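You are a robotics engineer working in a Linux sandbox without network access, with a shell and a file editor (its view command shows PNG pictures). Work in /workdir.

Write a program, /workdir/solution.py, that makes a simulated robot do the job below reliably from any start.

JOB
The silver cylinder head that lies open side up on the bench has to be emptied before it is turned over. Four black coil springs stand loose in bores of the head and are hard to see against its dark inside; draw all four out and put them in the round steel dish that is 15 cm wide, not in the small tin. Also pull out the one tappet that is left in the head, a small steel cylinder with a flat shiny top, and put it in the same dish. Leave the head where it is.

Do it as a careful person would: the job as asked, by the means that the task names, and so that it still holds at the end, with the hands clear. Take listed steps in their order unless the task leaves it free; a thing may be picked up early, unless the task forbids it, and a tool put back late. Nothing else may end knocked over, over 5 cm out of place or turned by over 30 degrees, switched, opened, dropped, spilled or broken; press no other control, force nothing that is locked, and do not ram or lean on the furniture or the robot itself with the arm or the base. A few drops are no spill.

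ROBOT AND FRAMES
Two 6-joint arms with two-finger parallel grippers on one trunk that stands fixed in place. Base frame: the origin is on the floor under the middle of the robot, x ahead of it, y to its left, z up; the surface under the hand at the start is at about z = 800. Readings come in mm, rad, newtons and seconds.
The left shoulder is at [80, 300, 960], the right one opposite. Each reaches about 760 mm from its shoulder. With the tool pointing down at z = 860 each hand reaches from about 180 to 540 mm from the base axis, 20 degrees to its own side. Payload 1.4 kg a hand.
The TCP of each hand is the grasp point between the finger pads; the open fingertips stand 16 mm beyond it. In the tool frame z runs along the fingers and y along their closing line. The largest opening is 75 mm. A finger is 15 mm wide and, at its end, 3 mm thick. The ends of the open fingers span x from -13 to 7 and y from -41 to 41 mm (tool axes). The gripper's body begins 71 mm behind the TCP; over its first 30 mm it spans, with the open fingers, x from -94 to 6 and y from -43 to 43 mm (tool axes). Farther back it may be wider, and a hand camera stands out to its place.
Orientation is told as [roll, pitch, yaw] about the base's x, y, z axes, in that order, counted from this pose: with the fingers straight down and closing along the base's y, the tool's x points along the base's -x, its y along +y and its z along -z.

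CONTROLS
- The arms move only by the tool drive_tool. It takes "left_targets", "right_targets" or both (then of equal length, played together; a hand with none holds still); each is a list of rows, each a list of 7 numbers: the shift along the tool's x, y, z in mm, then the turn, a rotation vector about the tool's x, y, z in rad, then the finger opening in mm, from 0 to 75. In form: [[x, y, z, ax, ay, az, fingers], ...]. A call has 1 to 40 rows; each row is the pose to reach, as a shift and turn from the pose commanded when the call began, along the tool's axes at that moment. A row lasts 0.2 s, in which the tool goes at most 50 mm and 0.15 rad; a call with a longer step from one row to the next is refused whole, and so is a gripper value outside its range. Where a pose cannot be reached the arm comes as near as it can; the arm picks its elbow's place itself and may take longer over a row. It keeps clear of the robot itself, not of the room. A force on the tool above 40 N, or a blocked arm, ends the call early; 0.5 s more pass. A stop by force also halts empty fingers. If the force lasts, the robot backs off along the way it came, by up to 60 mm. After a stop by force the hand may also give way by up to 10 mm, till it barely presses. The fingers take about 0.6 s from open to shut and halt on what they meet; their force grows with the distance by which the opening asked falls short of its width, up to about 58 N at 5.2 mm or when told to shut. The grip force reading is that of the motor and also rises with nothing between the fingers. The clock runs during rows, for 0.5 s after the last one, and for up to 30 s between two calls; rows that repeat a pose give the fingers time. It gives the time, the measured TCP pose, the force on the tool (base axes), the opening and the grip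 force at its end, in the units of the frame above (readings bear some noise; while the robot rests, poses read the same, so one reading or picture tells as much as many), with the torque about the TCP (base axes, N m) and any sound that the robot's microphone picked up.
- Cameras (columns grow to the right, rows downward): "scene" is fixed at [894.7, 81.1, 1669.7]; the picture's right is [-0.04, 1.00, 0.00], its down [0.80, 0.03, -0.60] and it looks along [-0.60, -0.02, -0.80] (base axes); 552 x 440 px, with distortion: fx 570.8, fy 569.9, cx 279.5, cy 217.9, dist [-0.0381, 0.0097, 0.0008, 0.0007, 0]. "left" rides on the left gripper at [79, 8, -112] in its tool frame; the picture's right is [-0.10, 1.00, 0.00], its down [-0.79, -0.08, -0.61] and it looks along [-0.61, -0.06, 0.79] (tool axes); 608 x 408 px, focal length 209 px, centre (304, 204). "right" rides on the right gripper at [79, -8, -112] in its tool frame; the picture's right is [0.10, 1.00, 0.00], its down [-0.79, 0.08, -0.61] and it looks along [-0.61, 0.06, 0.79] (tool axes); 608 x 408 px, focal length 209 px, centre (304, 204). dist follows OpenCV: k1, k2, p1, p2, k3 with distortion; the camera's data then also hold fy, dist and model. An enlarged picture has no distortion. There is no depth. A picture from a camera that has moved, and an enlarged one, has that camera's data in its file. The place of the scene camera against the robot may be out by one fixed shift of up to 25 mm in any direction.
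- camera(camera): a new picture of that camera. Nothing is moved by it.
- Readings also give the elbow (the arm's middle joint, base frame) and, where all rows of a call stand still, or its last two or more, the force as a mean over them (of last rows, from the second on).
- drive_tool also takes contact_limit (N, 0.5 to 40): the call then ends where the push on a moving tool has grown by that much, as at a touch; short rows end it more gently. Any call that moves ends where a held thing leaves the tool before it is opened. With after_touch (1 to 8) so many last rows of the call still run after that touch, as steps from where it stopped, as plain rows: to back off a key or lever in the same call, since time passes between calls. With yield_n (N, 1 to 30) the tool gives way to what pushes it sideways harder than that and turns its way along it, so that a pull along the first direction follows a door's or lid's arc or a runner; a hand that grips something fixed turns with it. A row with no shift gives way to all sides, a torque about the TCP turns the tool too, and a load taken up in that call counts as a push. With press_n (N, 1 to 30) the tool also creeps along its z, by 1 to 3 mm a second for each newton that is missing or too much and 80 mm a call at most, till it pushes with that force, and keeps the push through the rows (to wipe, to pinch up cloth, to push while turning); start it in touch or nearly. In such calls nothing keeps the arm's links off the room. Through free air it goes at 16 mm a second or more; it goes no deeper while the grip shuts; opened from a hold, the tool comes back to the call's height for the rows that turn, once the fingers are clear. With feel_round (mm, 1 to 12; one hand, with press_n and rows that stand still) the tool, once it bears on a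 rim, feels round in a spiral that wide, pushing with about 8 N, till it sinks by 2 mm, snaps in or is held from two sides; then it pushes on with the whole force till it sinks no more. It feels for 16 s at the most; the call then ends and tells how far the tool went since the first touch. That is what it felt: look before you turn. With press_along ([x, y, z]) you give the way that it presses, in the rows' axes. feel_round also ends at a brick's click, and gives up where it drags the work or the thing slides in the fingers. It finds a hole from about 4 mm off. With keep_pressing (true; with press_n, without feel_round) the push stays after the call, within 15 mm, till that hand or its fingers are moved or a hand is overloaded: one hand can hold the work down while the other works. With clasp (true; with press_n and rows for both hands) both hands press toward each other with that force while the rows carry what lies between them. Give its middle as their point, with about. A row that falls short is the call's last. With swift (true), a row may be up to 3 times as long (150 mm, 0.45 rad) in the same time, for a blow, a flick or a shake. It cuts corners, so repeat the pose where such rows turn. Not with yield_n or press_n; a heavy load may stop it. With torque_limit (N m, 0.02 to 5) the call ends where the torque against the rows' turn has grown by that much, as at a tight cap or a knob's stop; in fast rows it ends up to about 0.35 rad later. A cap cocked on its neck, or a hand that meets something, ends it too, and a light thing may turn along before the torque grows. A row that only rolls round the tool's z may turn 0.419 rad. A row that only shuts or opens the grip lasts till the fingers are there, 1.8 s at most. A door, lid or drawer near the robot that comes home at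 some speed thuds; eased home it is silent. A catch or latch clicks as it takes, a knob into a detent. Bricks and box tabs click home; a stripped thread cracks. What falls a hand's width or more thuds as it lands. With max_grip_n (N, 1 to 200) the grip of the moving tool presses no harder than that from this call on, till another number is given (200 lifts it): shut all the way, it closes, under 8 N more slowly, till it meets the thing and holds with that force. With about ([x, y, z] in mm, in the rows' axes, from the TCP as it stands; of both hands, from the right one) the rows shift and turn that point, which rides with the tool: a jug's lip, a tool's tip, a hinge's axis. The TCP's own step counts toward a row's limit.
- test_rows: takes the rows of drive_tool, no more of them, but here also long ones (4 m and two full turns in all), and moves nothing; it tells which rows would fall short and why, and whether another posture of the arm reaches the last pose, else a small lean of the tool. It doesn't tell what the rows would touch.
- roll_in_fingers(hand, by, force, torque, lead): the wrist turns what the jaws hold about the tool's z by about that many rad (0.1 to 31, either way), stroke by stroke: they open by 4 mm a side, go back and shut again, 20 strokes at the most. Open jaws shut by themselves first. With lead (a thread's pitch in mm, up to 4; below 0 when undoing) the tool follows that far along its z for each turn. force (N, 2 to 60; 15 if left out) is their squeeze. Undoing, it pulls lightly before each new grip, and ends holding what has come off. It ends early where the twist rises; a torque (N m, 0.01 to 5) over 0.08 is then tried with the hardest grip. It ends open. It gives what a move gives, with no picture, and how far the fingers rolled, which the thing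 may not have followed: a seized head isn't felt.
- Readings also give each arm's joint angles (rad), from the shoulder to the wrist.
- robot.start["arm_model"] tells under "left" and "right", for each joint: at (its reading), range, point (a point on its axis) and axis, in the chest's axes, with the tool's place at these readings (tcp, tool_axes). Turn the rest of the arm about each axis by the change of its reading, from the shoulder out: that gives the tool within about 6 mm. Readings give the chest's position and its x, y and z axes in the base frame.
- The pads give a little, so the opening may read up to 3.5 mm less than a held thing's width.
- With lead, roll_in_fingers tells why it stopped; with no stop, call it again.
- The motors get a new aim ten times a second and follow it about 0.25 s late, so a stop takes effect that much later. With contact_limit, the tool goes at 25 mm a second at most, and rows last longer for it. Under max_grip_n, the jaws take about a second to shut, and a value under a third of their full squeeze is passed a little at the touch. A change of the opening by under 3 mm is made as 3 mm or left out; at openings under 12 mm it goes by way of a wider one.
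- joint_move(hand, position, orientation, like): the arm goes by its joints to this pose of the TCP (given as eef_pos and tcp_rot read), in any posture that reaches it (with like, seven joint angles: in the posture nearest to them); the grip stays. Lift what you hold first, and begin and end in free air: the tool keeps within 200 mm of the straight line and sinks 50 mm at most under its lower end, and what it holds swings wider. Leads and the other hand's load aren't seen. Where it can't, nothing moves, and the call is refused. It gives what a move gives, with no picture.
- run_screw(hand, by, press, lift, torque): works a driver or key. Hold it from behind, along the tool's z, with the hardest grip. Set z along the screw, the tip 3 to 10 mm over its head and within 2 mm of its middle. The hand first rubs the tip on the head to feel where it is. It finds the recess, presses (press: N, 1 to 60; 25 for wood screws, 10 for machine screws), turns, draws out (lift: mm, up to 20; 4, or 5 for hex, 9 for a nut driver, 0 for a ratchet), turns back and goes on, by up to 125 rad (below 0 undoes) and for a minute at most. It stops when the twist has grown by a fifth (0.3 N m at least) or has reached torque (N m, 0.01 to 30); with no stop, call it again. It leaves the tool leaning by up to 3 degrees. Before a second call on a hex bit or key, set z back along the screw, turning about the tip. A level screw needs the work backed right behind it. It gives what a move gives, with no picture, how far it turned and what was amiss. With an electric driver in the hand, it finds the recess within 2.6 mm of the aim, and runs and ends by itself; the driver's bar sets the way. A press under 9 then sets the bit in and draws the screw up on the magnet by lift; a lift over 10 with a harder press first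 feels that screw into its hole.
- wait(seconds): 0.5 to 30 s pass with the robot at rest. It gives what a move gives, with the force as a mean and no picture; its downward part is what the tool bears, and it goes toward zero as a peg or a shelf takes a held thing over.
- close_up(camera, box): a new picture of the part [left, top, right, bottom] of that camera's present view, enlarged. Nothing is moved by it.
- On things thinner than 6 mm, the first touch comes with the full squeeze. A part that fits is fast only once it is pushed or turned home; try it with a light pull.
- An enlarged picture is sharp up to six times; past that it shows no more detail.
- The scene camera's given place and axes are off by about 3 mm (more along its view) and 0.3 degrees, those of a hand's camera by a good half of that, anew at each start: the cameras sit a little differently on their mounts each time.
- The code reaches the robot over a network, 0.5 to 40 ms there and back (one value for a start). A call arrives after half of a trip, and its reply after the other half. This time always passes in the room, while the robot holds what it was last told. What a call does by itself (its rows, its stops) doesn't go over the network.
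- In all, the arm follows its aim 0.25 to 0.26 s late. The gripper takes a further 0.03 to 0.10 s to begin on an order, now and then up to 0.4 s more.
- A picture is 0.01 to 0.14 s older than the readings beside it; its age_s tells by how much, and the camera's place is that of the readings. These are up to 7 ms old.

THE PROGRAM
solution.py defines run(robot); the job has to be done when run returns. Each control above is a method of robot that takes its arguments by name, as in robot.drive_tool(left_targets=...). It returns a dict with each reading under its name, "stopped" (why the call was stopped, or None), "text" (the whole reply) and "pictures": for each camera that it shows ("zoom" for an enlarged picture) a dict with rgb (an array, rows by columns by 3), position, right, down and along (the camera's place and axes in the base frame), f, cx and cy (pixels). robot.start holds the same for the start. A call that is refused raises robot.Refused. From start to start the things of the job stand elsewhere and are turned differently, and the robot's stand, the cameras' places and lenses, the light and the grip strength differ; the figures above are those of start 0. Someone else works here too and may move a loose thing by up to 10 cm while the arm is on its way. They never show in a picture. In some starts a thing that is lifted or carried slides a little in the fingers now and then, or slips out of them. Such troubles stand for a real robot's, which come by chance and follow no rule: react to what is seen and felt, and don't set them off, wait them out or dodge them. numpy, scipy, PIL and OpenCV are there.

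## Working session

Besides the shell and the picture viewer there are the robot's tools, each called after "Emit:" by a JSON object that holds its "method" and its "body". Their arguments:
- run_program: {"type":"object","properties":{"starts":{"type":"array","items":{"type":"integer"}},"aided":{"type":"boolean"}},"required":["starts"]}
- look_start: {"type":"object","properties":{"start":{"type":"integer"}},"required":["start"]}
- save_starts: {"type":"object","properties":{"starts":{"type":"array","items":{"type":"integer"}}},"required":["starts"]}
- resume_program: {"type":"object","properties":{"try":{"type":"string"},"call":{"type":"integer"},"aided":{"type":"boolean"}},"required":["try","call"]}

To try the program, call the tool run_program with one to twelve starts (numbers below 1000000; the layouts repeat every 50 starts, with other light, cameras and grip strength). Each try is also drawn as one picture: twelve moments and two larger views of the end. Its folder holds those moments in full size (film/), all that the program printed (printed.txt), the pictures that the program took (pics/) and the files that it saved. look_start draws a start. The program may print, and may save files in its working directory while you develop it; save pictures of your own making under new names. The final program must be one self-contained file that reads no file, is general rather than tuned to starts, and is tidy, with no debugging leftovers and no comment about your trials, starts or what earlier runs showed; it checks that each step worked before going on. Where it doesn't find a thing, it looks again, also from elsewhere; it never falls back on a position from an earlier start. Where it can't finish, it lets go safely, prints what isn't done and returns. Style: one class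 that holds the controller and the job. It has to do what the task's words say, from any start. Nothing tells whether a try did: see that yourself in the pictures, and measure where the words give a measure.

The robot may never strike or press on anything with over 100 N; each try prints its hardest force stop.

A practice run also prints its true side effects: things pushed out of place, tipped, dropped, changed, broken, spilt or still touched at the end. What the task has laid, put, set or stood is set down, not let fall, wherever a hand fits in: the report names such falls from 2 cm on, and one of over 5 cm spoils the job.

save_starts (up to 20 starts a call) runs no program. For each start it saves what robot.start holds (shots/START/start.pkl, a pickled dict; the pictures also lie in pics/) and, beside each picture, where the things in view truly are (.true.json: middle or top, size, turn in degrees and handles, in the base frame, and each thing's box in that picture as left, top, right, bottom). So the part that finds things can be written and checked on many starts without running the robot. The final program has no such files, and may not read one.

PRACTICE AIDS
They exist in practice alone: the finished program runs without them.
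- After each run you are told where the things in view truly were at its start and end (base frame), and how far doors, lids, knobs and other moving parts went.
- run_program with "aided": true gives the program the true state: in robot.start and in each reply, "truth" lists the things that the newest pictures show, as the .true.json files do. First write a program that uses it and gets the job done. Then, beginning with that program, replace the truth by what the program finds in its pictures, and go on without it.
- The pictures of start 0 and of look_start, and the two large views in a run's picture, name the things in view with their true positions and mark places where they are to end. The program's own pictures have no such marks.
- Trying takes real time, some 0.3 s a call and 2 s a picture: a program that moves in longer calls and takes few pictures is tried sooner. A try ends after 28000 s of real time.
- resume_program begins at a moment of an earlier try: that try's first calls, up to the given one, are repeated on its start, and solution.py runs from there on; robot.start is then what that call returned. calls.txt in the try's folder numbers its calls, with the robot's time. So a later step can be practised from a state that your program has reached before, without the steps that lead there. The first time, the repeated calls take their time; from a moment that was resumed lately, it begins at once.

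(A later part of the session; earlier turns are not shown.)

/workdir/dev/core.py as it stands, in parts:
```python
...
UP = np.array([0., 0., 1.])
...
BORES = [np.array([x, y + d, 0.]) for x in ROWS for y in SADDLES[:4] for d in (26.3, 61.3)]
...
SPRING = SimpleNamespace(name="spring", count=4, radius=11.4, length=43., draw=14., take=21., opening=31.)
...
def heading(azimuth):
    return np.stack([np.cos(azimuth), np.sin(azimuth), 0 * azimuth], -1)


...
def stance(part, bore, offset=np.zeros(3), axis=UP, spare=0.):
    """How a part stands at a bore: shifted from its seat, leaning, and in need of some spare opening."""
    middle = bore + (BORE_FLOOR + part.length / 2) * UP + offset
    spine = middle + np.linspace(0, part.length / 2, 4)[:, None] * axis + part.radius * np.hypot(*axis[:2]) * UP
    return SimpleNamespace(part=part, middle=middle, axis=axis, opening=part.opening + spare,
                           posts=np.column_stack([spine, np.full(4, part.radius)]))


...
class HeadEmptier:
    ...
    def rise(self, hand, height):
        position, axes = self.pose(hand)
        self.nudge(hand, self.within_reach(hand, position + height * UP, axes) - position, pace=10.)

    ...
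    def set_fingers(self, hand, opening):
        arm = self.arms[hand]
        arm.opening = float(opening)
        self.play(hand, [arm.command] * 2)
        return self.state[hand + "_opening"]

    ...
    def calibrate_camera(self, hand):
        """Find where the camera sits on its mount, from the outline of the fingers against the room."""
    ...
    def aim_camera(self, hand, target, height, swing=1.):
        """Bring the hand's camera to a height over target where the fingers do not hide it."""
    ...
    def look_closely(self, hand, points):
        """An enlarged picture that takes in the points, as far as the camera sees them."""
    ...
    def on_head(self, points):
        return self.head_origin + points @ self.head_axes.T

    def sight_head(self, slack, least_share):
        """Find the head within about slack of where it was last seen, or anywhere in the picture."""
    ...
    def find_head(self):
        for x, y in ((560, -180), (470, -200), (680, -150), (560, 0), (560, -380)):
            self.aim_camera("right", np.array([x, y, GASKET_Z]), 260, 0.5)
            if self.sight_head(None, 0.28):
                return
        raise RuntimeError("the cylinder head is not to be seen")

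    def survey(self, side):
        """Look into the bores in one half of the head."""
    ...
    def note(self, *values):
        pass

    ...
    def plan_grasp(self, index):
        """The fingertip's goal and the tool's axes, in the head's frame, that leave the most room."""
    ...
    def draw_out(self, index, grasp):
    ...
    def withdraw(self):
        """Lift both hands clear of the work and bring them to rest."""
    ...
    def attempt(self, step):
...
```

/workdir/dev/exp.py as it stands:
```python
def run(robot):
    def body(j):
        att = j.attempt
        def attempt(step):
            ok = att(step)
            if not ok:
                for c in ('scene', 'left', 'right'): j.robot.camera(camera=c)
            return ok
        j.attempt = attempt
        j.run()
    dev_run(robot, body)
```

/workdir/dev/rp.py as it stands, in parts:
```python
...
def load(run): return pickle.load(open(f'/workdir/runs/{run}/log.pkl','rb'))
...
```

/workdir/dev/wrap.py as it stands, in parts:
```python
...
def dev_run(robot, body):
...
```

```bash
cd /workdir && sed -n 780,1130p dev/core.py
```

```text
    def sight_head(self, slack, least_share):
        """Find the head within about slack of where it was last seen, or anywhere in the picture."""
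        if slack:
            fit = locate_head(self.look("right"), self.head_axes, self.head_origin, slack)
        else:
            fit = best_fit(locate_head(*place, 10.) for place in head_places(self.likely_views("right")))
        if fit.support < 35 or fit.share < least_share:
            self.note("no head", fit.support, fit.share)
            return False
        self.head_axes, self.head_origin = self.anchor("right", fit, GASKET_Z)
        return True

    def find_head(self):
        for x, y in ((560, -180), (470, -200), (680, -150), (560, 0), (560, -380)):
            self.aim_camera("right", np.array([x, y, GASKET_Z]), 260, 0.5)
            if self.sight_head(None, 0.28):
                return
        raise RuntimeError("the cylinder head is not to be seen")

    def survey(self, side):
        """Look into the bores in one half of the head."""
        middle = np.array([48., 88. * side, -10.])
        self.aim_camera("right", self.on_head(middle - [15 * (self.setbacks % 3), 0, 0]), 190, 0.5)
        if not self.sight_head(10., 0.36):
            self.head_origin = None
            raise RuntimeError("the cylinder head is not where it was")
        corners = np.array([[x, y, 0] for x in (-85, 85) for y in (-95, 95)])
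        view = self.look_closely("right", self.on_head(middle + corners))
        indices = [index for index, bore in enumerate(BORES) if bore[1] * side > 0]
        for index in indices:
            self.in_bores[index] = None if index in self.emptied else self.judge_bore(view, index)
        self.note("bores", str([(k, b.part.name, b.axis.round(1).tolist()) for k, b in enumerate(self.in_bores) if b]))
        return [index for index in indices if self.in_bores[index]]

    def judge_bore(self, view, index):
        """An empty bore is grey, a spring dark, a tappet's top bright. A part that was let slip may sit askew."""
        bore, earlier = BORES[index], [grasp.stance for grasp in self.grasps[index]]
        grey, shine = bore_looks(view, self.head_axes, self.head_origin, bore)
        if shine > 0.42:
            return stance(TAPPET, bore)
        if earlier and earlier[0].part is TAPPET:
            return stance(TAPPET, bore, 3 * UP, spare=6.)
        if grey > 0.18 or np.isnan(grey):
            return None
        if not earlier:
            return stance(SPRING, bore)
        guesses = spring_stances(bore)
        doubts = [sum(guess.axis @ tried.axis > 0.93 for tried in earlier[1:]) for guess in guesses]
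        scores = coil_scores(view, self.head_axes, self.head_origin, guesses) - 0.15 * np.array(doubts)
        return guesses[np.argmax(scores)]

    def sight_dish(self):
        known = [] if self.dish is None else [self.dish]
        fit = best_fit(locate_dish(view, place)
                       for view in self.likely_views("left") for place in [*dish_places(view), *known])
        if fit.support < 30 or fit.share < 0.32:
            self.note("no dish", fit.support, fit.share)
            return False
        self.dish = self.anchor("left", fit, DISH_RIM_Z)[1]
        return True

    def find_dish(self):
        for x, y, height in ((520, 240, 320), (660, 240, 280), (740, 200, 230), (420, 330, 320), (620, 420, 280),
                             (560, 80, 320)):
            self.aim_camera("left", np.array([x, y, DISH_RIM_Z]), height)
            if self.sight_dish():
                return
        raise RuntimeError("the dish is not to be seen")

    def look_into_dish(self):
        """Find the dish from close by, and measure how much of its floor is covered."""
        for _ in range(3):
            aimed_at = self.dish
            self.aim_camera("left", aimed_at, 215)
            if not self.sight_dish():
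                self.find_dish()
            elif np.linalg.norm(self.dish - aimed_at) < 30:
                view = self.look_closely("left", self.dish + 100 * heading(np.arange(12) * np.pi / 6))
                self.covered = covered_area(view, self.dish)
                self.note("covered", self.covered)
                return
        raise RuntimeError("the dish does not show clearly")

    def note(self, *values):
        pass

    # ------------------------------------------------------------ drawing a part out

    def plan_grasp(self, index):
        """The fingertip's goal and the tool's axes, in the head's frame, that leave the most room."""
        target, part = self.in_bores[index], self.in_bores[index].part
        hold = target.middle + (part.length / 2 - part.draw + 7) * target.axis
        posts = np.vstack([HEAD_POSTS] + [other.posts for other in self.in_bores if other])
        near = posts[np.linalg.norm(posts[:, :2] - hold[:2], axis=1) < 80]
        fingers, camera = finger_points(target.opening) - FINGERTIP, self.arms["right"].camera[0] - FINGERTIP
        ahead = self.head_axes.T @ heading(self.bearing("right", self.on_head(hold)))
        grasps = []
        for swing in np.arange(-1.12, 1.13, 0.08):
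            azimuth = np.arctan2(ahead[1], ahead[0]) + swing
            goal = hold - 7 * UP - 2 * heading(azimuth)
            for tilt in np.arange(0.45, 1.11, 0.05):
                axes = attitude(azimuth, tilt)
                room = min(clearance(goal + fingers @ axes.T, near), clearance(goal + [axes @ camera], posts) - 15)
                doubt = sum(np.linalg.norm(axes - grasp.axes) < 0.2 for grasp in self.grasps[index][1:])
                way = -target.axis @ axes
                askew = abs(giving_tilt(way) - np.arctan2(way[0], way[2]))
                if room > -2 and askew < 0.5:
                    merit = min(3 * room, room, 2.4) - tilt - abs(swing) - 0.7 * doubt - 4 * askew - 2 * abs(way[1])
                    grasps.append(SimpleNamespace(stance=target, hold=hold, goal=goal, axes=axes, merit=merit))
        for grasp in sorted(grasps, key=lambda grasp: -grasp.merit):
            position = self.on_head(grasp.goal - grasp.axes @ FINGERTIP)
            if self.reaches("right", self.head_axes @ grasp.axes, position, position + 45 * UP):
                self.note("grasp", index, grasp.merit, np.arccos(-grasp.axes[2, 2]), grasp.axes[:, 1], target.axis, np.arctan2(*(-target.axis @ grasp.axes)[[0, 2]]))
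                return grasp
        return None

    def reach_into_bore(self, grasp):
        """Bring the open fingers down round the part; tells whether they got deep enough."""
        goal, axes = grasp.goal, grasp.axes

        def miss():
            return self.on_head(goal) - self.fingertip("right")

        def sight(slack):
            if not self.sight_head(slack, 0.22):
                raise RuntimeError("the cylinder head is not where it was")

        def above(height, back):
            position, tool = self.on_head(goal - axes @ FINGERTIP) + (clear + height) * UP, self.head_axes @ axes
            return self.within_reach("right", position - back * heading(self.bearing("right", position)), tool), tool

        clear = max(grasp.stance.posts[-1, 2], 0) + 5 - goal[2]
        self.arms["right"].opening = grasp.stance.opening
        self.travel("right", *above(50, 15))
        sight(5.)
        self.move("right", *above(30, 3))
        for gap in (18, 12, 8, 5, 3):
            self.close_in("right", miss(), -UP, clear + gap)
            if gap > 10:
                sight(3.)
            self.note("hover", -miss(), clear)
            if gap < 15 and np.linalg.norm(miss()[:2]) < 1.3:
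                break
        for gap in (clear, 9, 3, 0):
            self.close_in("right", miss() * [0.6, 0.8, 1], -UP, gap)
            self.note("down", -miss(), self.state["right_ft_force"])
        if -miss()[2] > 2.5:
            self.close_in("right", miss() * UP, -UP, 0)
            self.note("down", -miss(), self.state["right_ft_force"])
        return -miss()[2] < 0.45 * grasp.stance.part.draw

    def draw_out(self, index, grasp):
        target, part = grasp.stance, grasp.stance.part
        self.grasps[index].append(grasp)
        if not (self.reach_into_bore(grasp) and self.grip("right", part, target.opening - part.opening)):
            self.note("missed", self.state["right_opening"])
            self.set_fingers("right", target.opening)
            raise RuntimeError(f"the fingers did not get hold of a {part.name}")
        position, axes = self.pose("right")
        self.note("grip", self.state["right_opening"], self.fingertip("right") - self.on_head(grasp.goal))
        way = unit(-self.head_axes @ target.axis @ axes * [1, 0, 1])
        end = (self.on_head(grasp.hold) - position) @ axes * [1, 0, 1] + (part.length - part.draw + 7) * way
        self.arms["right"].load = SimpleNamespace(part=part, bore=index, place=(position, axes),
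                                                  end=end, way=way, offers=0)
        self.in_bores[index] = None
        self.nudge("right", 42 * UP, pace=8.)
        self.rise("right", 28.)

    def pick(self):
        """Draw out the next part that is due, still in the head, and not yet given up."""
        if self.head_origin is None:
            self.find_head()
        for part in [part for part in (SPRING, TAPPET) if part in self.due]:
            for side in (1, -1):
                for index in reversed(self.survey(side)):
                    if self.in_bores[index].part is part and len(self.grasps[index]) < MOST_GRASPS:
                        grasp = self.plan_grasp(index)
                        if grasp:
                            return self.draw_out(index, grasp)
        raise RuntimeError(f"no {self.due[0].name} is to be seen within the fingers' reach")

    # ------------------------------------------------------------ passing it on

    def offer(self, goal, giving, way, empty):
        """Lead the part's free end to the goal between the left fingers; tells whether they have got it."""
        held, offset, unseen = self.arms["right"].load, self.hands_offset, 0
        self.move("right", goal - offset - 30 * way - giving @ held.end, giving, 20.)
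        for step in range(18):
            view, (position, axes) = self.look("left", PASS_BOX), self.pose("right")
            end = position + axes @ held.end
            seen = find_part_end(view, empty, held.part, end + offset, -axes @ held.way)
            self.note("offer", seen is not None and seen - end, seen is not None and (seen - goal) @ np.column_stack([PASS_WAY, LEFT_LEAN, RIGHT_LEAN]))
            if seen is None or np.linalg.norm(seen - end) > 36:
                unseen += 1
                if unseen > 2:
                    break
                self.close_in("right", goal - end - offset, way, 18)
                continue
            offset, miss = seen - end, goal - seen
            if np.linalg.norm(miss) < min(2.5 + 0.3 * step, 5.5):
                if self.grip("left", held.part):
                    self.hands_offset = offset
                    return True
                self.set_fingers("left", 70)
            ahead, aside = miss @ way, np.linalg.norm(np.cross(miss, way))
            if ahead < -4.5:
                self.nudge("right", miss - 22 * way, pace=7.)
            else:
                self.close_in("right", miss, way, max(0.5 * ahead - 4, 0.8 * aside - 3, 0))
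        return False

    def hand_over(self):
        left, right = self.arms["left"], self.arms["right"]
        held, part = right.load, right.load.part
        held.offers += 1
        giving = holding(PASS_WAY, RIGHT_LEAN, giving_tilt(held.way))
        taking = holding(-PASS_WAY, LEFT_LEAN, TAKE_TILT)
        way = unit(PASS_WAY + 0.7 * LEFT_LEAN)
        self.travel("right", MEETING - 120 * way - giving @ held.end, giving)
        left.opening = 70.
        self.travel("left", MEETING - part.take * PASS_WAY + LEFT_LEAN - taking @ FINGERTIP, taking)
        empty = self.look("left", PASS_BOX)
        axes = self.pose("left")[1] @ taking.T
        goal = self.fingertip("left") + axes @ (part.take * PASS_WAY - LEFT_LEAN)
        try:
            if not self.offer(goal, axes @ giving, way, empty):
                raise RuntimeError(f"the left hand could not take the {part.name} over")
            self.note("take", self.state["left_opening"], self.state["right_opening"])
            left.load, right.load, self.sent = SimpleNamespace(part=part), None, part
            self.emptied.add(held.bore)
        finally:
            self.set_fingers(*("right", 2 * part.radius + 22) if left.load else ("left", 70))
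            self.nudge("right", -70 * PASS_WAY)

    # ------------------------------------------------------------ setting it down

    def plan_setting(self, part):
        """The fingertip's goal, as an offset from the dish, and the tool's axes for the next spot."""
        azimuth = self.bearing("left", self.dish)
        distance = np.linalg.norm((self.dish - self.arms["left"].points[0])[:2])
        outward, across = SPOTS[self.stood % len(SPOTS)]
        outward -= np.clip(distance - 660, 0, 10)
        overhang = part.length - part.take
        for tilt in np.arange(TAKE_TILT, 1.25, 0.03):
            axes = attitude(azimuth, tilt)
            goal = ((outward - overhang * np.sin(tilt - TAKE_TILT)) * heading(azimuth)
                    + across * heading(azimuth + np.pi / 2) + (overhang - DISH_DEPTH - 1) * UP)
            position = self.dish + goal - axes @ FINGERTIP
            if self.reaches("left", axes, position, position + 60 * UP):
                self.note("spot", self.dish + goal, tilt)
                break
        return goal, axes

    def set_down(self):
        self.look_into_dish()
        goal, axes = self.plan_setting(self.sent)
        seen_at = self.dish
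        self.travel("left", self.within_reach("left", self.dish + goal + 75 * UP - axes @ FINGERTIP, axes), axes)
        if not self.sight_dish() or np.linalg.norm(self.dish - seen_at) > 20:
            raise RuntimeError("the dish is not where it was")
        for gap in (30, 8, 0, 0):
            self.close_in("left", self.dish + goal - self.fingertip("left"), -UP, gap)
            miss = self.dish + goal - self.fingertip("left")
            self.note("lower", -miss, self.state["left_ft_force"])
            if gap == 0 and miss[2] > -2.5:
                break
        if np.abs(miss).max() > 12:
            raise RuntimeError(f"the {self.sent.name} does not get down to the dish's floor")
        self.stood += 1
        self.release("left")
        self.nudge("left", 60 * UP, pace=10.)

    def check_dish(self):
        """Count the part that has left the left hand, if it shows in the dish."""
        before = self.covered
        self.look_into_dish()
        part, self.sent = self.sent, None
        if self.covered < before + 250:
            raise RuntimeError(f"a {part.name} has not arrived in the dish")
        self.due.remove(part)

    # ------------------------------------------------------------ the job

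    def prepare(self):
        for hand in ("right", "left"):
            if not self.arms[hand].camera:
                self.nudge(hand, np.array([-20., 0., 90.]), pace=25.)
                self.calibrate_camera(hand)
        self.find_dish()

    def next_step(self):
        if self.dish is None:
            return self.prepare
        if self.sent:
            return self.set_down if self.arms["left"].load else self.check_dish
        if self.arms["right"].load:
            return self.hand_over if self.arms["right"].load.offers < 3 else self.let_go
        return self.pick

    def withdraw(self):
        """Lift both hands clear of the work and bring them to rest."""
        for hand in ("right", "left"):
            rise = GASKET_Z + 50 - self.fingertip(hand)[2]
            if rise > 10:
                self.nudge(hand, min(rise, 35) * UP, pace=10.)
                self.rise(hand, max(rise - 35, 0))
            self.travel(hand, REST[hand], attitude(0., 0.9))

    def let_go(self):
        """Put what a hand still holds back into its bore, or down where the dish was last seen."""
        for hand, arm in self.arms.items():
            if arm.load:
                if hand == "left":
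                    goal, axes = self.plan_setting(arm.load.part)
                    arm.load.place = self.within_reach(hand, self.dish + goal - axes @ FINGERTIP, axes), axes
                position, axes = arm.load.place
                self.travel(hand, self.within_reach(hand, position + 75 * UP, axes), axes)
                self.move(hand, position + 30 * UP, axes)
                for gap in (10, 0):
                    self.close_in(hand, position - self.pose(hand)[0], -UP, gap)
                arm.load, opening = None, arm.load.part.opening
                self.set_fingers(hand, opening)
                self.withdraw()

    def attempt(self, step):
        try:
            step()
            return True
        except (RuntimeError, ValueError, self.robot.Refused) as trouble:
            print("Setback:", trouble)
            self.note("TROUBLE", trouble)
            return False

    def run(self):
        while self.due and self.setbacks < MOST_SETBACKS:
            if not self.attempt(self.next_step()):
                self.setbacks += 1
                self.attempt(self.withdraw)
        self.attempt(self.let_go)
        self.attempt(self.withdraw)
        missing = ", ".join(part.name for part in self.due)
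        print(f"Not done. Not seen in the dish: {missing}." if missing else "Done: all five parts are in the dish.")


def run(robot):
    HeadEmptier(robot).run()
```

```bash
cd /workdir && cat dev/final.py dev/mk.sh dev/wrap.py dev/rp.py dev/exp_drop.py dev/rep.py; python3 dev/final.py solution.py; cmp solution.py dev/final_v1.py && echo same
```

```text
import re,ast,sys
s=open('/workdir/dev/core.py').read()
s=s.replace('''    def note(self, *values):
        pass

''','')
s=''.join(l for l in s.splitlines(True) if 'self.note(' not in l)
s=s.rstrip('\n')+'\n'
open(sys.argv[1],'w').write(s)
t=ast.parse(s)
used={n.id for n in ast.walk(t) if isinstance(n,ast.Name) and isinstance(n.ctx,ast.Load)}|{n.attr for n in ast.walk(t) if isinstance(n,ast.Attribute) and isinstance(n.ctx,ast.Load)}
defs={n.name for n in ast.walk(t) if isinstance(n,(ast.FunctionDef,ast.ClassDef))}|{n.id for n in ast.walk(t) if isinstance(n,ast.Name) and isinstance(n.ctx,ast.Store)}|{n.attr for n in ast.walk(t) if isinstance(n,ast.Attribute) and isinstance(n.ctx,ast.Store)}|{a.asname or a.name for n in ast.walk(t) if isinstance(n,(ast.Import,ast.ImportFrom)) for a in n.names}
print('unused',defs-used)
for f in ast.walk(t):
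    if isinstance(f,ast.FunctionDef):
        ld={n.id for n in ast.walk(f) if isinstance(n,ast.Name) and isinstance(n.ctx,ast.Load)}
        st={n.id for n in ast.walk(f) if isinstance(n,ast.Name) and isinstance(n.ctx,ast.Store)}|{a.arg for a in f.args.args}
        if st-ld-{'_','self'}: print(f.name,st-ld)
print(len(s.splitlines()),'lines; longest',max(map(len,s.splitlines())))
cd /workdir; cat dev/core.py dev/wrap.py ${1:-dev/exp.py} > solution.py; python3 -m py_compile solution.py


# ---- development wrapper
import pickle, traceback
class Spy:
    def __init__(s, robot):
        s.robot = robot; s.start = robot.start; s.Refused = robot.Refused; s.log = []; s.n = 0; s.lines = []
    def __getattr__(s, name):
        def call(**kw):
            r = getattr(s.robot, name)(**kw); s.n += 1
            pics = r.get('pictures') or {}
            keep = {}
            for c, p in pics.items():
                if name in ('camera', 'close_up'):
                    keep[c] = {k: v for k, v in p.items()}
            s.log.append(dict(n=s.n, call=name, kw=kw, reply={k: v for k, v in r.items() if k != 'pictures'}, pics=keep))
            if r.get('stopped'): s.lines.append(f'{s.n} STOP {r["stopped"]}')
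            for l in r['text'].split('\n'):
                if l and not l.startswith(('left_', 'right_', 'chest', 't:', 'taken', 'left joints allow', 'right joints allow')) and name != 'close_up': s.lines.append(f'{s.n} TEXT {l[:200]}')
            return r
        return call
def fmt(v):
    if isinstance(v, (np.ndarray, list, tuple)):
        try: return np.array2string(np.asarray(v, float), precision=2 if np.abs(np.asarray(v, float)).max() < 2 else 1, suppress_small=True, max_line_width=200)
        except Exception: return str(v)
    return f'{v:.2f}' if isinstance(v, (float, np.floating)) else str(v)
def dev_run(robot, body):
    spy = Spy(robot); job = HeadEmptier(spy); spy.views = []
    job.note = lambda *v: spy.lines.append(f'{spy.n} t={job.state["t"]} ' + ' '.join(map(fmt, v)))
    look = job.look
    def logged(*a, **k):
        v = look(*a, **k)
        spy.log[-1]['job'] = dict(arms={h: dict(vars(m)) for h, m in job.arms.items()}, state={k: x for k, x in job.state.items() if k != 'pictures'}, head=(job.head_axes, job.head_origin), dish=job.dish)
        return v
    job.look = logged
    try: body(job)
    except Exception: spy.lines.append(traceback.format_exc()); print(traceback.format_exc()[-600:])
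    finally:
        open('notes.txt', 'w').write('\n'.join(spy.lines) + '\n'); pickle.dump(spy.log, open('log.pkl', 'wb'))
def true_things(job, name):
    return [np.array(t['centre']) for t in job.robot.start['truth'] if name in t['name'] and 'centre' in t]
import pickle,numpy as np,sys,cv2
from types import SimpleNamespace
import core
from core import *
np.set_printoptions(precision=1,suppress=True,linewidth=200)
def load(run): return pickle.load(open(f'/workdir/runs/{run}/log.pkl','rb'))
def jobat(e):
    j=HeadEmptier.__new__(HeadEmptier); J=e['job']
    j.state=J['state']; j.arms={h:SimpleNamespace(**{'offsets':np.zeros(6),'sightings':[],**m}) for h,m in J['arms'].items()}; j.head_axes,j.head_origin=J['head']; j.dish=J.get('dish')
    j.robot=SimpleNamespace(camera=lambda **k:{'pictures':e['pics']},close_up=lambda **k:{'pictures':e['pics']})
    j.note=lambda *v:print(*v); j.settle=lambda *a:0; j.setbacks=0
    return j
def viewat(e):
    j=jobat(e); return j,j.look(e['kw']['camera'],e['kw'].get('box'))
def show(ims,cols,out='/workdir/dev/v.png',sc=1.):
    ims=[cv2.resize(i if i.ndim==3 else np.dstack([i]*3),None,fx=sc,fy=sc,interpolation=cv2.INTER_AREA if sc<1 else cv2.INTER_LINEAR) for i in ims]
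    H=max(i.shape[0] for i in ims);W=max(i.shape[1] for i in ims); rows=-(-len(ims)//cols)
    M=np.zeros((rows*H,cols*W,3),np.uint8)
    for k,i in enumerate(ims): M[k//cols*H:k//cols*H+i.shape[0],k%cols*W:k%cols*W+i.shape[1]]=i
    cv2.imwrite(out,M[:,:,::-1])
def run(robot):
    def body(j):
        rnd = np.random.default_rng(int(abs(robot.start['right_eef_pos'][0]) * 10))
        att, nudge, done = j.attempt, j.nudge, set()
        globals()['MOST_SETBACKS'] = 16
        def attempt(step):
            ok = att(step)
            if not ok:
                for c in ('scene', 'left', 'right'): j.robot.camera(camera=c)
            return ok
        def nudge2(hand, offset, *a, **k):
            if hand == 'right' and np.allclose(offset, 42 * UP) and len(j.due) not in done:
                done.add(len(j.due)); part = j.arms['right'].load.part
                z = j.fingertip('right')[2]
                nudge('right', 18 * UP, pace=8.)
                for _ in range(4):
                    if j.fingertip('right')[2] < z + 17: nudge('right', 4 * UP)
                a = rnd.choice([0, np.pi]) + rnd.uniform(-.4, .4); p = j.fingertip('right')
                for _ in range(5 if part is SPRING else 0):
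                    if np.linalg.norm((j.fingertip('right') - p)[:2]) < 4.2: nudge('right', 3 * heading(a))
                j.note('DROP', j.fingertip('right')[2] - z, j.fingertip('right') - p)
                j.set_fingers('right', part.opening)
                j.arms['right'].load = None
                raise RuntimeError('test drop')
            nudge(hand, offset, *a, **k)
        sv = j.survey
        def survey(side):
            r = sv(side)
            h = [np.array(t['centre']) for t in robot.start['truth'] if 'cylinder head' in t['name']][0]
            j.note('TRUTH', str([(np.round(np.array(t['centre']) - h).astype(int).tolist(), t['tilt']) for t in j.robot.log[-1]['reply'].get('truth', []) if ('valve spring' in t['name'] or t['name'] == 'number one tappet') and t['centre'][2] > 890]))
            return r
        j.attempt, j.nudge, j.survey = attempt, nudge2, survey
        j.run()
    dev_run(robot, body)
import sys,glob,re,numpy as np
for f in sorted(glob.glob(f'/workdir/runs/{sys.argv[1]}_*/notes.txt')):
    L=open(f).read().split('\n'); print(f.split('/')[-2],end=': ')
    num=lambda l:[float(x) for x in re.findall(r'-?\d+\.?\d*',l.split(' ',3)[3])]
    G=np.array([num(l) for l in L if re.match(r'\d+ t=\S+ grip ',l)]); 
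    O=[num(L[i-1])[-3:] for i,l in enumerate(L) if re.match(r'\d+ t=\S+ take ',l) and ' offer ' in L[i-1]]
    C=[num(l)[0] for l in L if re.match(r'\d+ t=\S+ covered ',l)]
    print('grips',len(G),np.abs(G[:,1:]).max(0) if len(G) else '','offers',sum(' offer ' in l for l in L),'None',sum(' offer False' in l for l in L),np.abs(O).max(0) if O else '','cov',np.diff(C)[::2].astype(int))
    for l in L:
        if re.search('TROUBLE|TEXT|no head|no dish|Error|LOOSE',l) and 'heard: pop' not in l: print('    ',l[:150])
unused {'_', '__init__'}
1105 lines; longest 117
same
```

```bash
cd /workdir && ls runs/027_start31 && ls runs/027_start31/pics | head -150 | tr '\n' ' ' && cat runs/027_start31/printed.txt && ls runs | tail -60 | tr '\n' ' '
```

```text
calls.txt
film
film.png
pics
printed.txt
solution.py
000_left.json 000_left.png 000_right.json 000_right.png 000_scene.json 000_scene.png 005_zoom.json 005_zoom.png 010_zoom.json 010_zoom.png 014_left.json 014_left.png 018_right.json 018_right.png 022_right.json 022_right.png 024_zoom.json 024_zoom.png 028_right.json 028_right.png 032_right.json 032_right.png 036_right.json 036_right.png 051_right.json 051_right.png 053_zoom.json 053_zoom.png 057_right.json 057_right.png 061_right.json 061_right.png 065_right.json 065_right.png 082_right.json 082_right.png 084_zoom.json 084_zoom.png 089_right.json 089_right.png 093_right.json 093_right.png 096_right.json 096_right.png 113_right.json 113_right.png 115_zoom.json 115_zoom.png 118_right.json 118_right.png 123_right.json 123_right.png 126_right.json 126_right.png 141_right.json 141_right.png 143_zoom.json 143_zoom.png 147_right.json 147_right.png 151_right.json 151_right.png 154_right.json 154_right.png 168_zoom.json 168_zoom.png 172_zoom.json 172_zoom.png 175_zoom.json 175_zoom.png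 178_zoom.json 178_zoom.png 181_zoom.json 181_zoom.png 189_left.json 189_left.png 192_zoom.json 192_zoom.png 195_left.json 195_left.png 204_left.json 204_left.png 206_zoom.json 206_zoom.png 209_right.json 209_right.png 211_zoom.json 211_zoom.png 215_right.json 215_right.png 219_right.json 219_right.png 222_right.json 222_right.png 236_zoom.json 236_zoom.png 239_zoom.json 239_zoom.png 242_zoom.json 242_zoom.png 245_zoom.json 245_zoom.png 255_zoom.json 255_zoom.png 258_zoom.json 258_zoom.png 261_zoom.json 261_zoom.png 264_zoom.json 264_zoom.png 273_zoom.json 273_zoom.png 276_zoom.json 276_zoom.png 280_zoom.json 280_zoom.png 283_zoom.json 283_zoom.png 300_right.json 300_right.png 302_zoom.json 302_zoom.png 305_right.json 305_right.png 310_right.json 310_right.png 313_right.json 313_right.png 326_zoom.json 326_zoom.png 329_zoom.json 329_zoom.png 332_zoom.json 332_zoom.png 335_zoom.json 335_zoom.png 344_zoom.json 344_zoom.png 347_zoom.json 347_zoom.png 350_zoom.json 350_zoom.png 353_zoom.json 353_zoom.png 362_zoom.json 362_zoom.png 365_zoom.json 365_zoom.png 369_zoom.json 369_zoom.png Setback: a spring slipped out of the right hand
Setback: the fingers did not get hold of a spring
Setback: the fingers did not get hold of a spring
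Setback: a spring slipped out of the right hand
Setback: the left hand could not take the spring over
Setback: the left hand could not take the spring over
Setback: the left hand could not take the spring over
Setback: the left hand could not take the spring over
Setback: the left hand could not take the spring over
Setback: the left hand could not take the spring over
Not done. Not seen in the dish: spring, spring, spring, tappet.
015_start56 015_start57 015_start58 015_start62 015_start63 015_start65 015_start68 016_start100 016_start51 016_start55 016_start58 017_start101 017_start102 017_start106 017_start58 018_start103 018_start104 018_start107 019_start105 019_start108 019_start109 019_start110 019_start111 019_start112 020_start113 020_start114 020_start115 021_start116 021_start121 021_start123 021_start156 022_start117 022_start118 022_start119 022_start120 023_start119 023_start122 023_start124 023_start158 024_start120 024_start125 024_start126 024_start127 024_start129 025_start109 025_start110 025_start111 025_start125 026_start159 026_start160 026_start175 026_start176 026_start177 026_start179 027_start30 027_start31 027_start32 027_start33 027_start34 028_start31 
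```

```bash
cd /workdir && grep -l "slipped" runs/*/printed.txt | while read f; do echo $f; grep slipped $f | head -5; done; grep -n "heard" runs/027_start31/calls.txt | head; sed -n 50,125p runs/027_start31/calls.txt | cut -c1-170
```

```text
runs/014_start56/printed.txt
a spring slipped out of the right hand
runs/018_start103/printed.txt
Setback: a spring slipped out of the right hand
Setback: a spring slipped out of the right hand
Setback: a spring slipped out of the right hand
Setback: a spring slipped out of the right hand
Setback: a spring slipped out of the right hand
runs/018_start104/printed.txt
Setback: a spring slipped out of the right hand
Setback: a spring slipped out of the right hand
runs/018_start107/printed.txt
Setback: a spring slipped out of the right hand
Setback: a spring slipped out of the right hand
Setback: a spring slipped out of the right hand
Setback: a spring slipped out of the right hand
Setback: a tappet slipped out of the right hand
runs/027_start31/printed.txt
Setback: a spring slipped out of the right hand
Setback: a spring slipped out of the right hand
50 96.6 s camera
51 98.1 s drive_tool
52 99.1 s wait
53 99.1 s camera
54 100.4 s drive_tool
55 101.3 s drive_tool
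56 102.4 s drive_tool
57 103.7 s drive_tool
58 104.8 s drive_tool
59 105.7 s drive_tool
60 106.6 s drive_tool
61 108.1 s drive_tool
62 109.6 s drive_tool
63 113.9 s drive_tool
64 115.0 s drive_tool
65 119.4 s drive_tool
66 120.4 s wait
67 120.4 s camera
68 122.0 s wait
69 122.0 s close_up
70 124.4 s drive_tool
71 125.4 s wait
72 126.4 s wait
73 126.4 s camera
74 128.1 s drive_tool
75 129.4 s drive_tool
76 130.4 s wait
77 130.4 s camera
78 132.0 s drive_tool
79 133.0 s wait
80 133.0 s camera
81 134.3 s drive_tool
82 135.0 s drive_tool
83 136.1 s drive_tool
84 137.0 s drive_tool
85 138.1 s drive_tool
86 139.2 s drive_tool
87 140.1 s drive_tool
88 141.6 s drive_tool
89 142.8 s drive_tool
90 147.5 s drive_tool
91 148.6 s drive_tool
92 153.0 s drive_tool
93 154.0 s wait
94 154.0 s camera
95 155.8 s wait
96 155.8 s close_up
97 159.1 s drive_tool
98 160.1 s wait
99 160.1 s camera
100 161.6 s drive_tool
101 162.9 s drive_tool
102 163.9 s wait
103 163.9 s camera
104 165.4 s drive_tool
105 166.4 s wait
106 166.4 s camera
107 167.6 s drive_tool
108 168.7 s drive_tool
109 169.6 s drive_tool
110 170.5 s drive_tool
111 171.6 s drive_tool
112 173.8 s drive_tool
113 174.9 s drive_tool
114 175.6 s drive_tool
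115 181.2 s drive_tool
116 182.3 s drive_tool
117 186.2 s drive_tool
118 187.2 s wait
119 187.2 s camera
120 189.0 s wait
121 189.0 s close_up
122 191.8 s drive_tool
123 192.8 s wait
124 192.8 s camera
125 194.7 s drive_tool
```

```bash
cd /workdir && python3 -c "
import cv2,numpy as np
ims=[cv2.imread(f'runs/027_start31/pics/{n}_zoom.png') for n in ('024','053','084','115','143','211')]
print([i.shape for i in ims])
g=lambda i:(255*(i/255.)**0.6).astype(np.uint8)
ims=[cv2.resize(g(i),(760,510)) for i in ims]
cv2.imwrite('dev/v.png',np.vstack([np.hstack(ims[k:k+2]) for k in (0,2,4)]))"
```

```text
[(408, 608, 3), (408, 608, 3), (408, 608, 3), (408, 608, 3), (408, 608, 3), (408, 608, 3)]
```

View /workdir/dev/v.png

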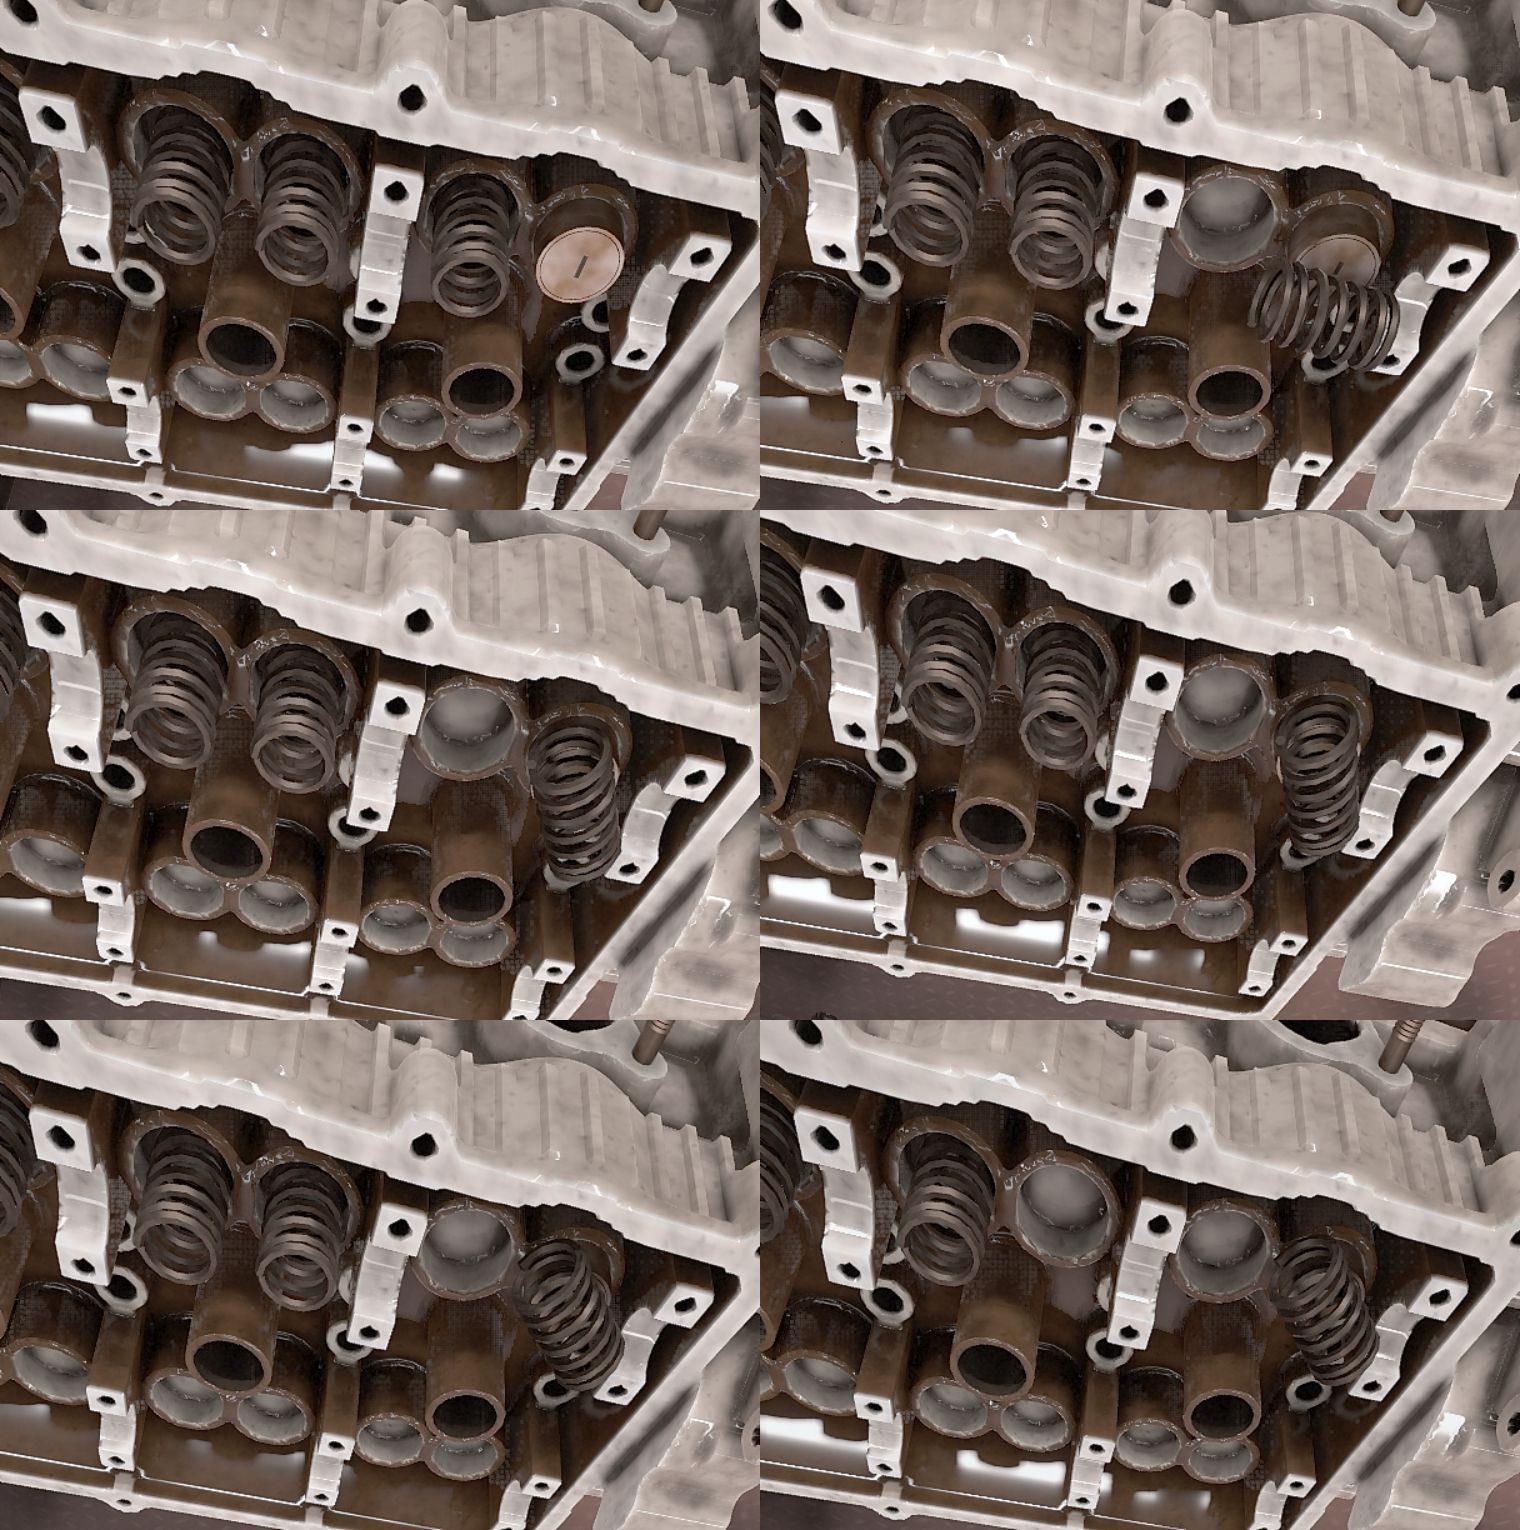

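```bash
cd /workdir && cp dev/core.py dev/core_v8.py && cat > dev/exp_stray.py <<'EOF'
def run(robot):
    def body(j):
        rnd = np.random.default_rng(int(abs(robot.start['right_eef_pos'][0]) * 10 + abs(robot.start['left_eef_pos'][1]) * 1000))
        j.nudge('right', np.array([-20., 0., 90.]), pace=25.); j.calibrate_camera('right')
        j.find_head(); j.survey(-1); j.survey(1)
        nudge = j.nudge
        def truth():
            return [t for t in j.robot.log[-1]['reply'].get('truth', []) if ('valve spring' in t['name'] or t['name'] == 'number one tappet' or 'cylinder head' in t['name'])]
        def nudge2(hand, offset, *a, **k):
            if hand == 'right' and np.allclose(offset, 42 * UP):
                h = rnd.uniform(30, 60)
                nudge('right', h * UP + rnd.uniform(0, 9) * heading(rnd.uniform(0, 6.28)), pace=8.)
                j.set_fingers('right', 36)
                j.arms['right'].load = None
                raise RuntimeError('test drop')
            nudge(hand, offset, *a, **k)
        for index in (6, 5, 3):
            for k in range(3):
                j.in_bores[index] = stance(SPRING, BORES[index]); j.grasps[index] = []
                g = j.plan_grasp(index)
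                if not g: break
                j.nudge = nudge2
                j.attempt(lambda: j.draw_out(index, g))
                j.nudge = nudge
                j.rise('right', 40.)
                j.aim_camera('right', j.on_head(BORES[index] + [15, 0, 0]), 175, 0.5)
                j.sight_head(10., 0.3)
                T = truth()
                bad = [t for t in T if 'spring' in t['name'] and t['centre'][2] > 850 and t['tilt'] > 12 and t['name'] not in j.__dict__.setdefault('seen', set())]
                j.note('DROP', index, str(bad))
                if bad:
                    j.seen |= {t['name'] for t in bad}
                    for n, d in enumerate(([15, 0, 0], [15, -60, 0], [15, 60, 0])):
                        if n:
                            j.aim_camera('right', j.on_head(BORES[index] + d), 175, 0.5)
                            if not j.sight_head(10., 0.3): continue
                        j.look_closely('right', j.on_head(BORES[index] + np.array([[x, y, -10] for x in (-40, 75) for y in (-65, 65)])))
                        j.robot.log[-1]['stray'] = (index, bad[0]['name'])
                    break
        j.withdraw()
    dev_run(robot, body)
EOF
bash dev/mk.sh dev/exp_stray.py && python3 - <<'EOF'
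import pickle
L=pickle.load(open('/workdir/runs/028_start31/log.pkl','rb'))
for e in L[::-1]:
    if e['reply'].get('truth'):
        T=[t for t in e['reply']['truth'] if 'spring' in t['name']]
        if any(t.get('tilt',0)>30 for t in T): print(T); break
EOF
```

```text
[{'name': 'valve spring', 'centre': [621.0, 266.0, 835.0], 'size': [22.0, 22.0, 43.0], 'yaw': -153.0, 'tilt': 180, 'foot_top_z': [814.0, 857.0]}, {'name': 'spring dish', 'top': [615.0, 221.0, 814.0], 'size': [94.0, 94.0], 'yaw': -170.0}, {'name': 'valve spring', 'centre': [606.0, 184.0, 835.0], 'size': [22.0, 22.0, 43.0], 'yaw': -176.0, 'tilt': 180, 'foot_top_z': [814.0, 857.0]}, {'name': 'valve spring', 'centre': [635.0, 234.0, 825.0], 'size': [22.0, 22.0, 43.0], 'yaw': -173.0, 'tilt': 90, 'foot_top_z': [809.0, 841.0]}, {'name': 'valve spring', 'centre': [645.0, 197.0, 835.0], 'size': [22.0, 22.0, 43.0], 'yaw': -168.0, 'tilt': 180, 'foot_top_z': [814.0, 857.0]}, {'name': 'spring dish', 'centre': [615.0, 221.0, 821.0], 'size': [150.0, 146.0, 42.0], 'yaw': -170.0, 'tilt': 0, 'foot_top_z': [800.0, 842.0]}]
```

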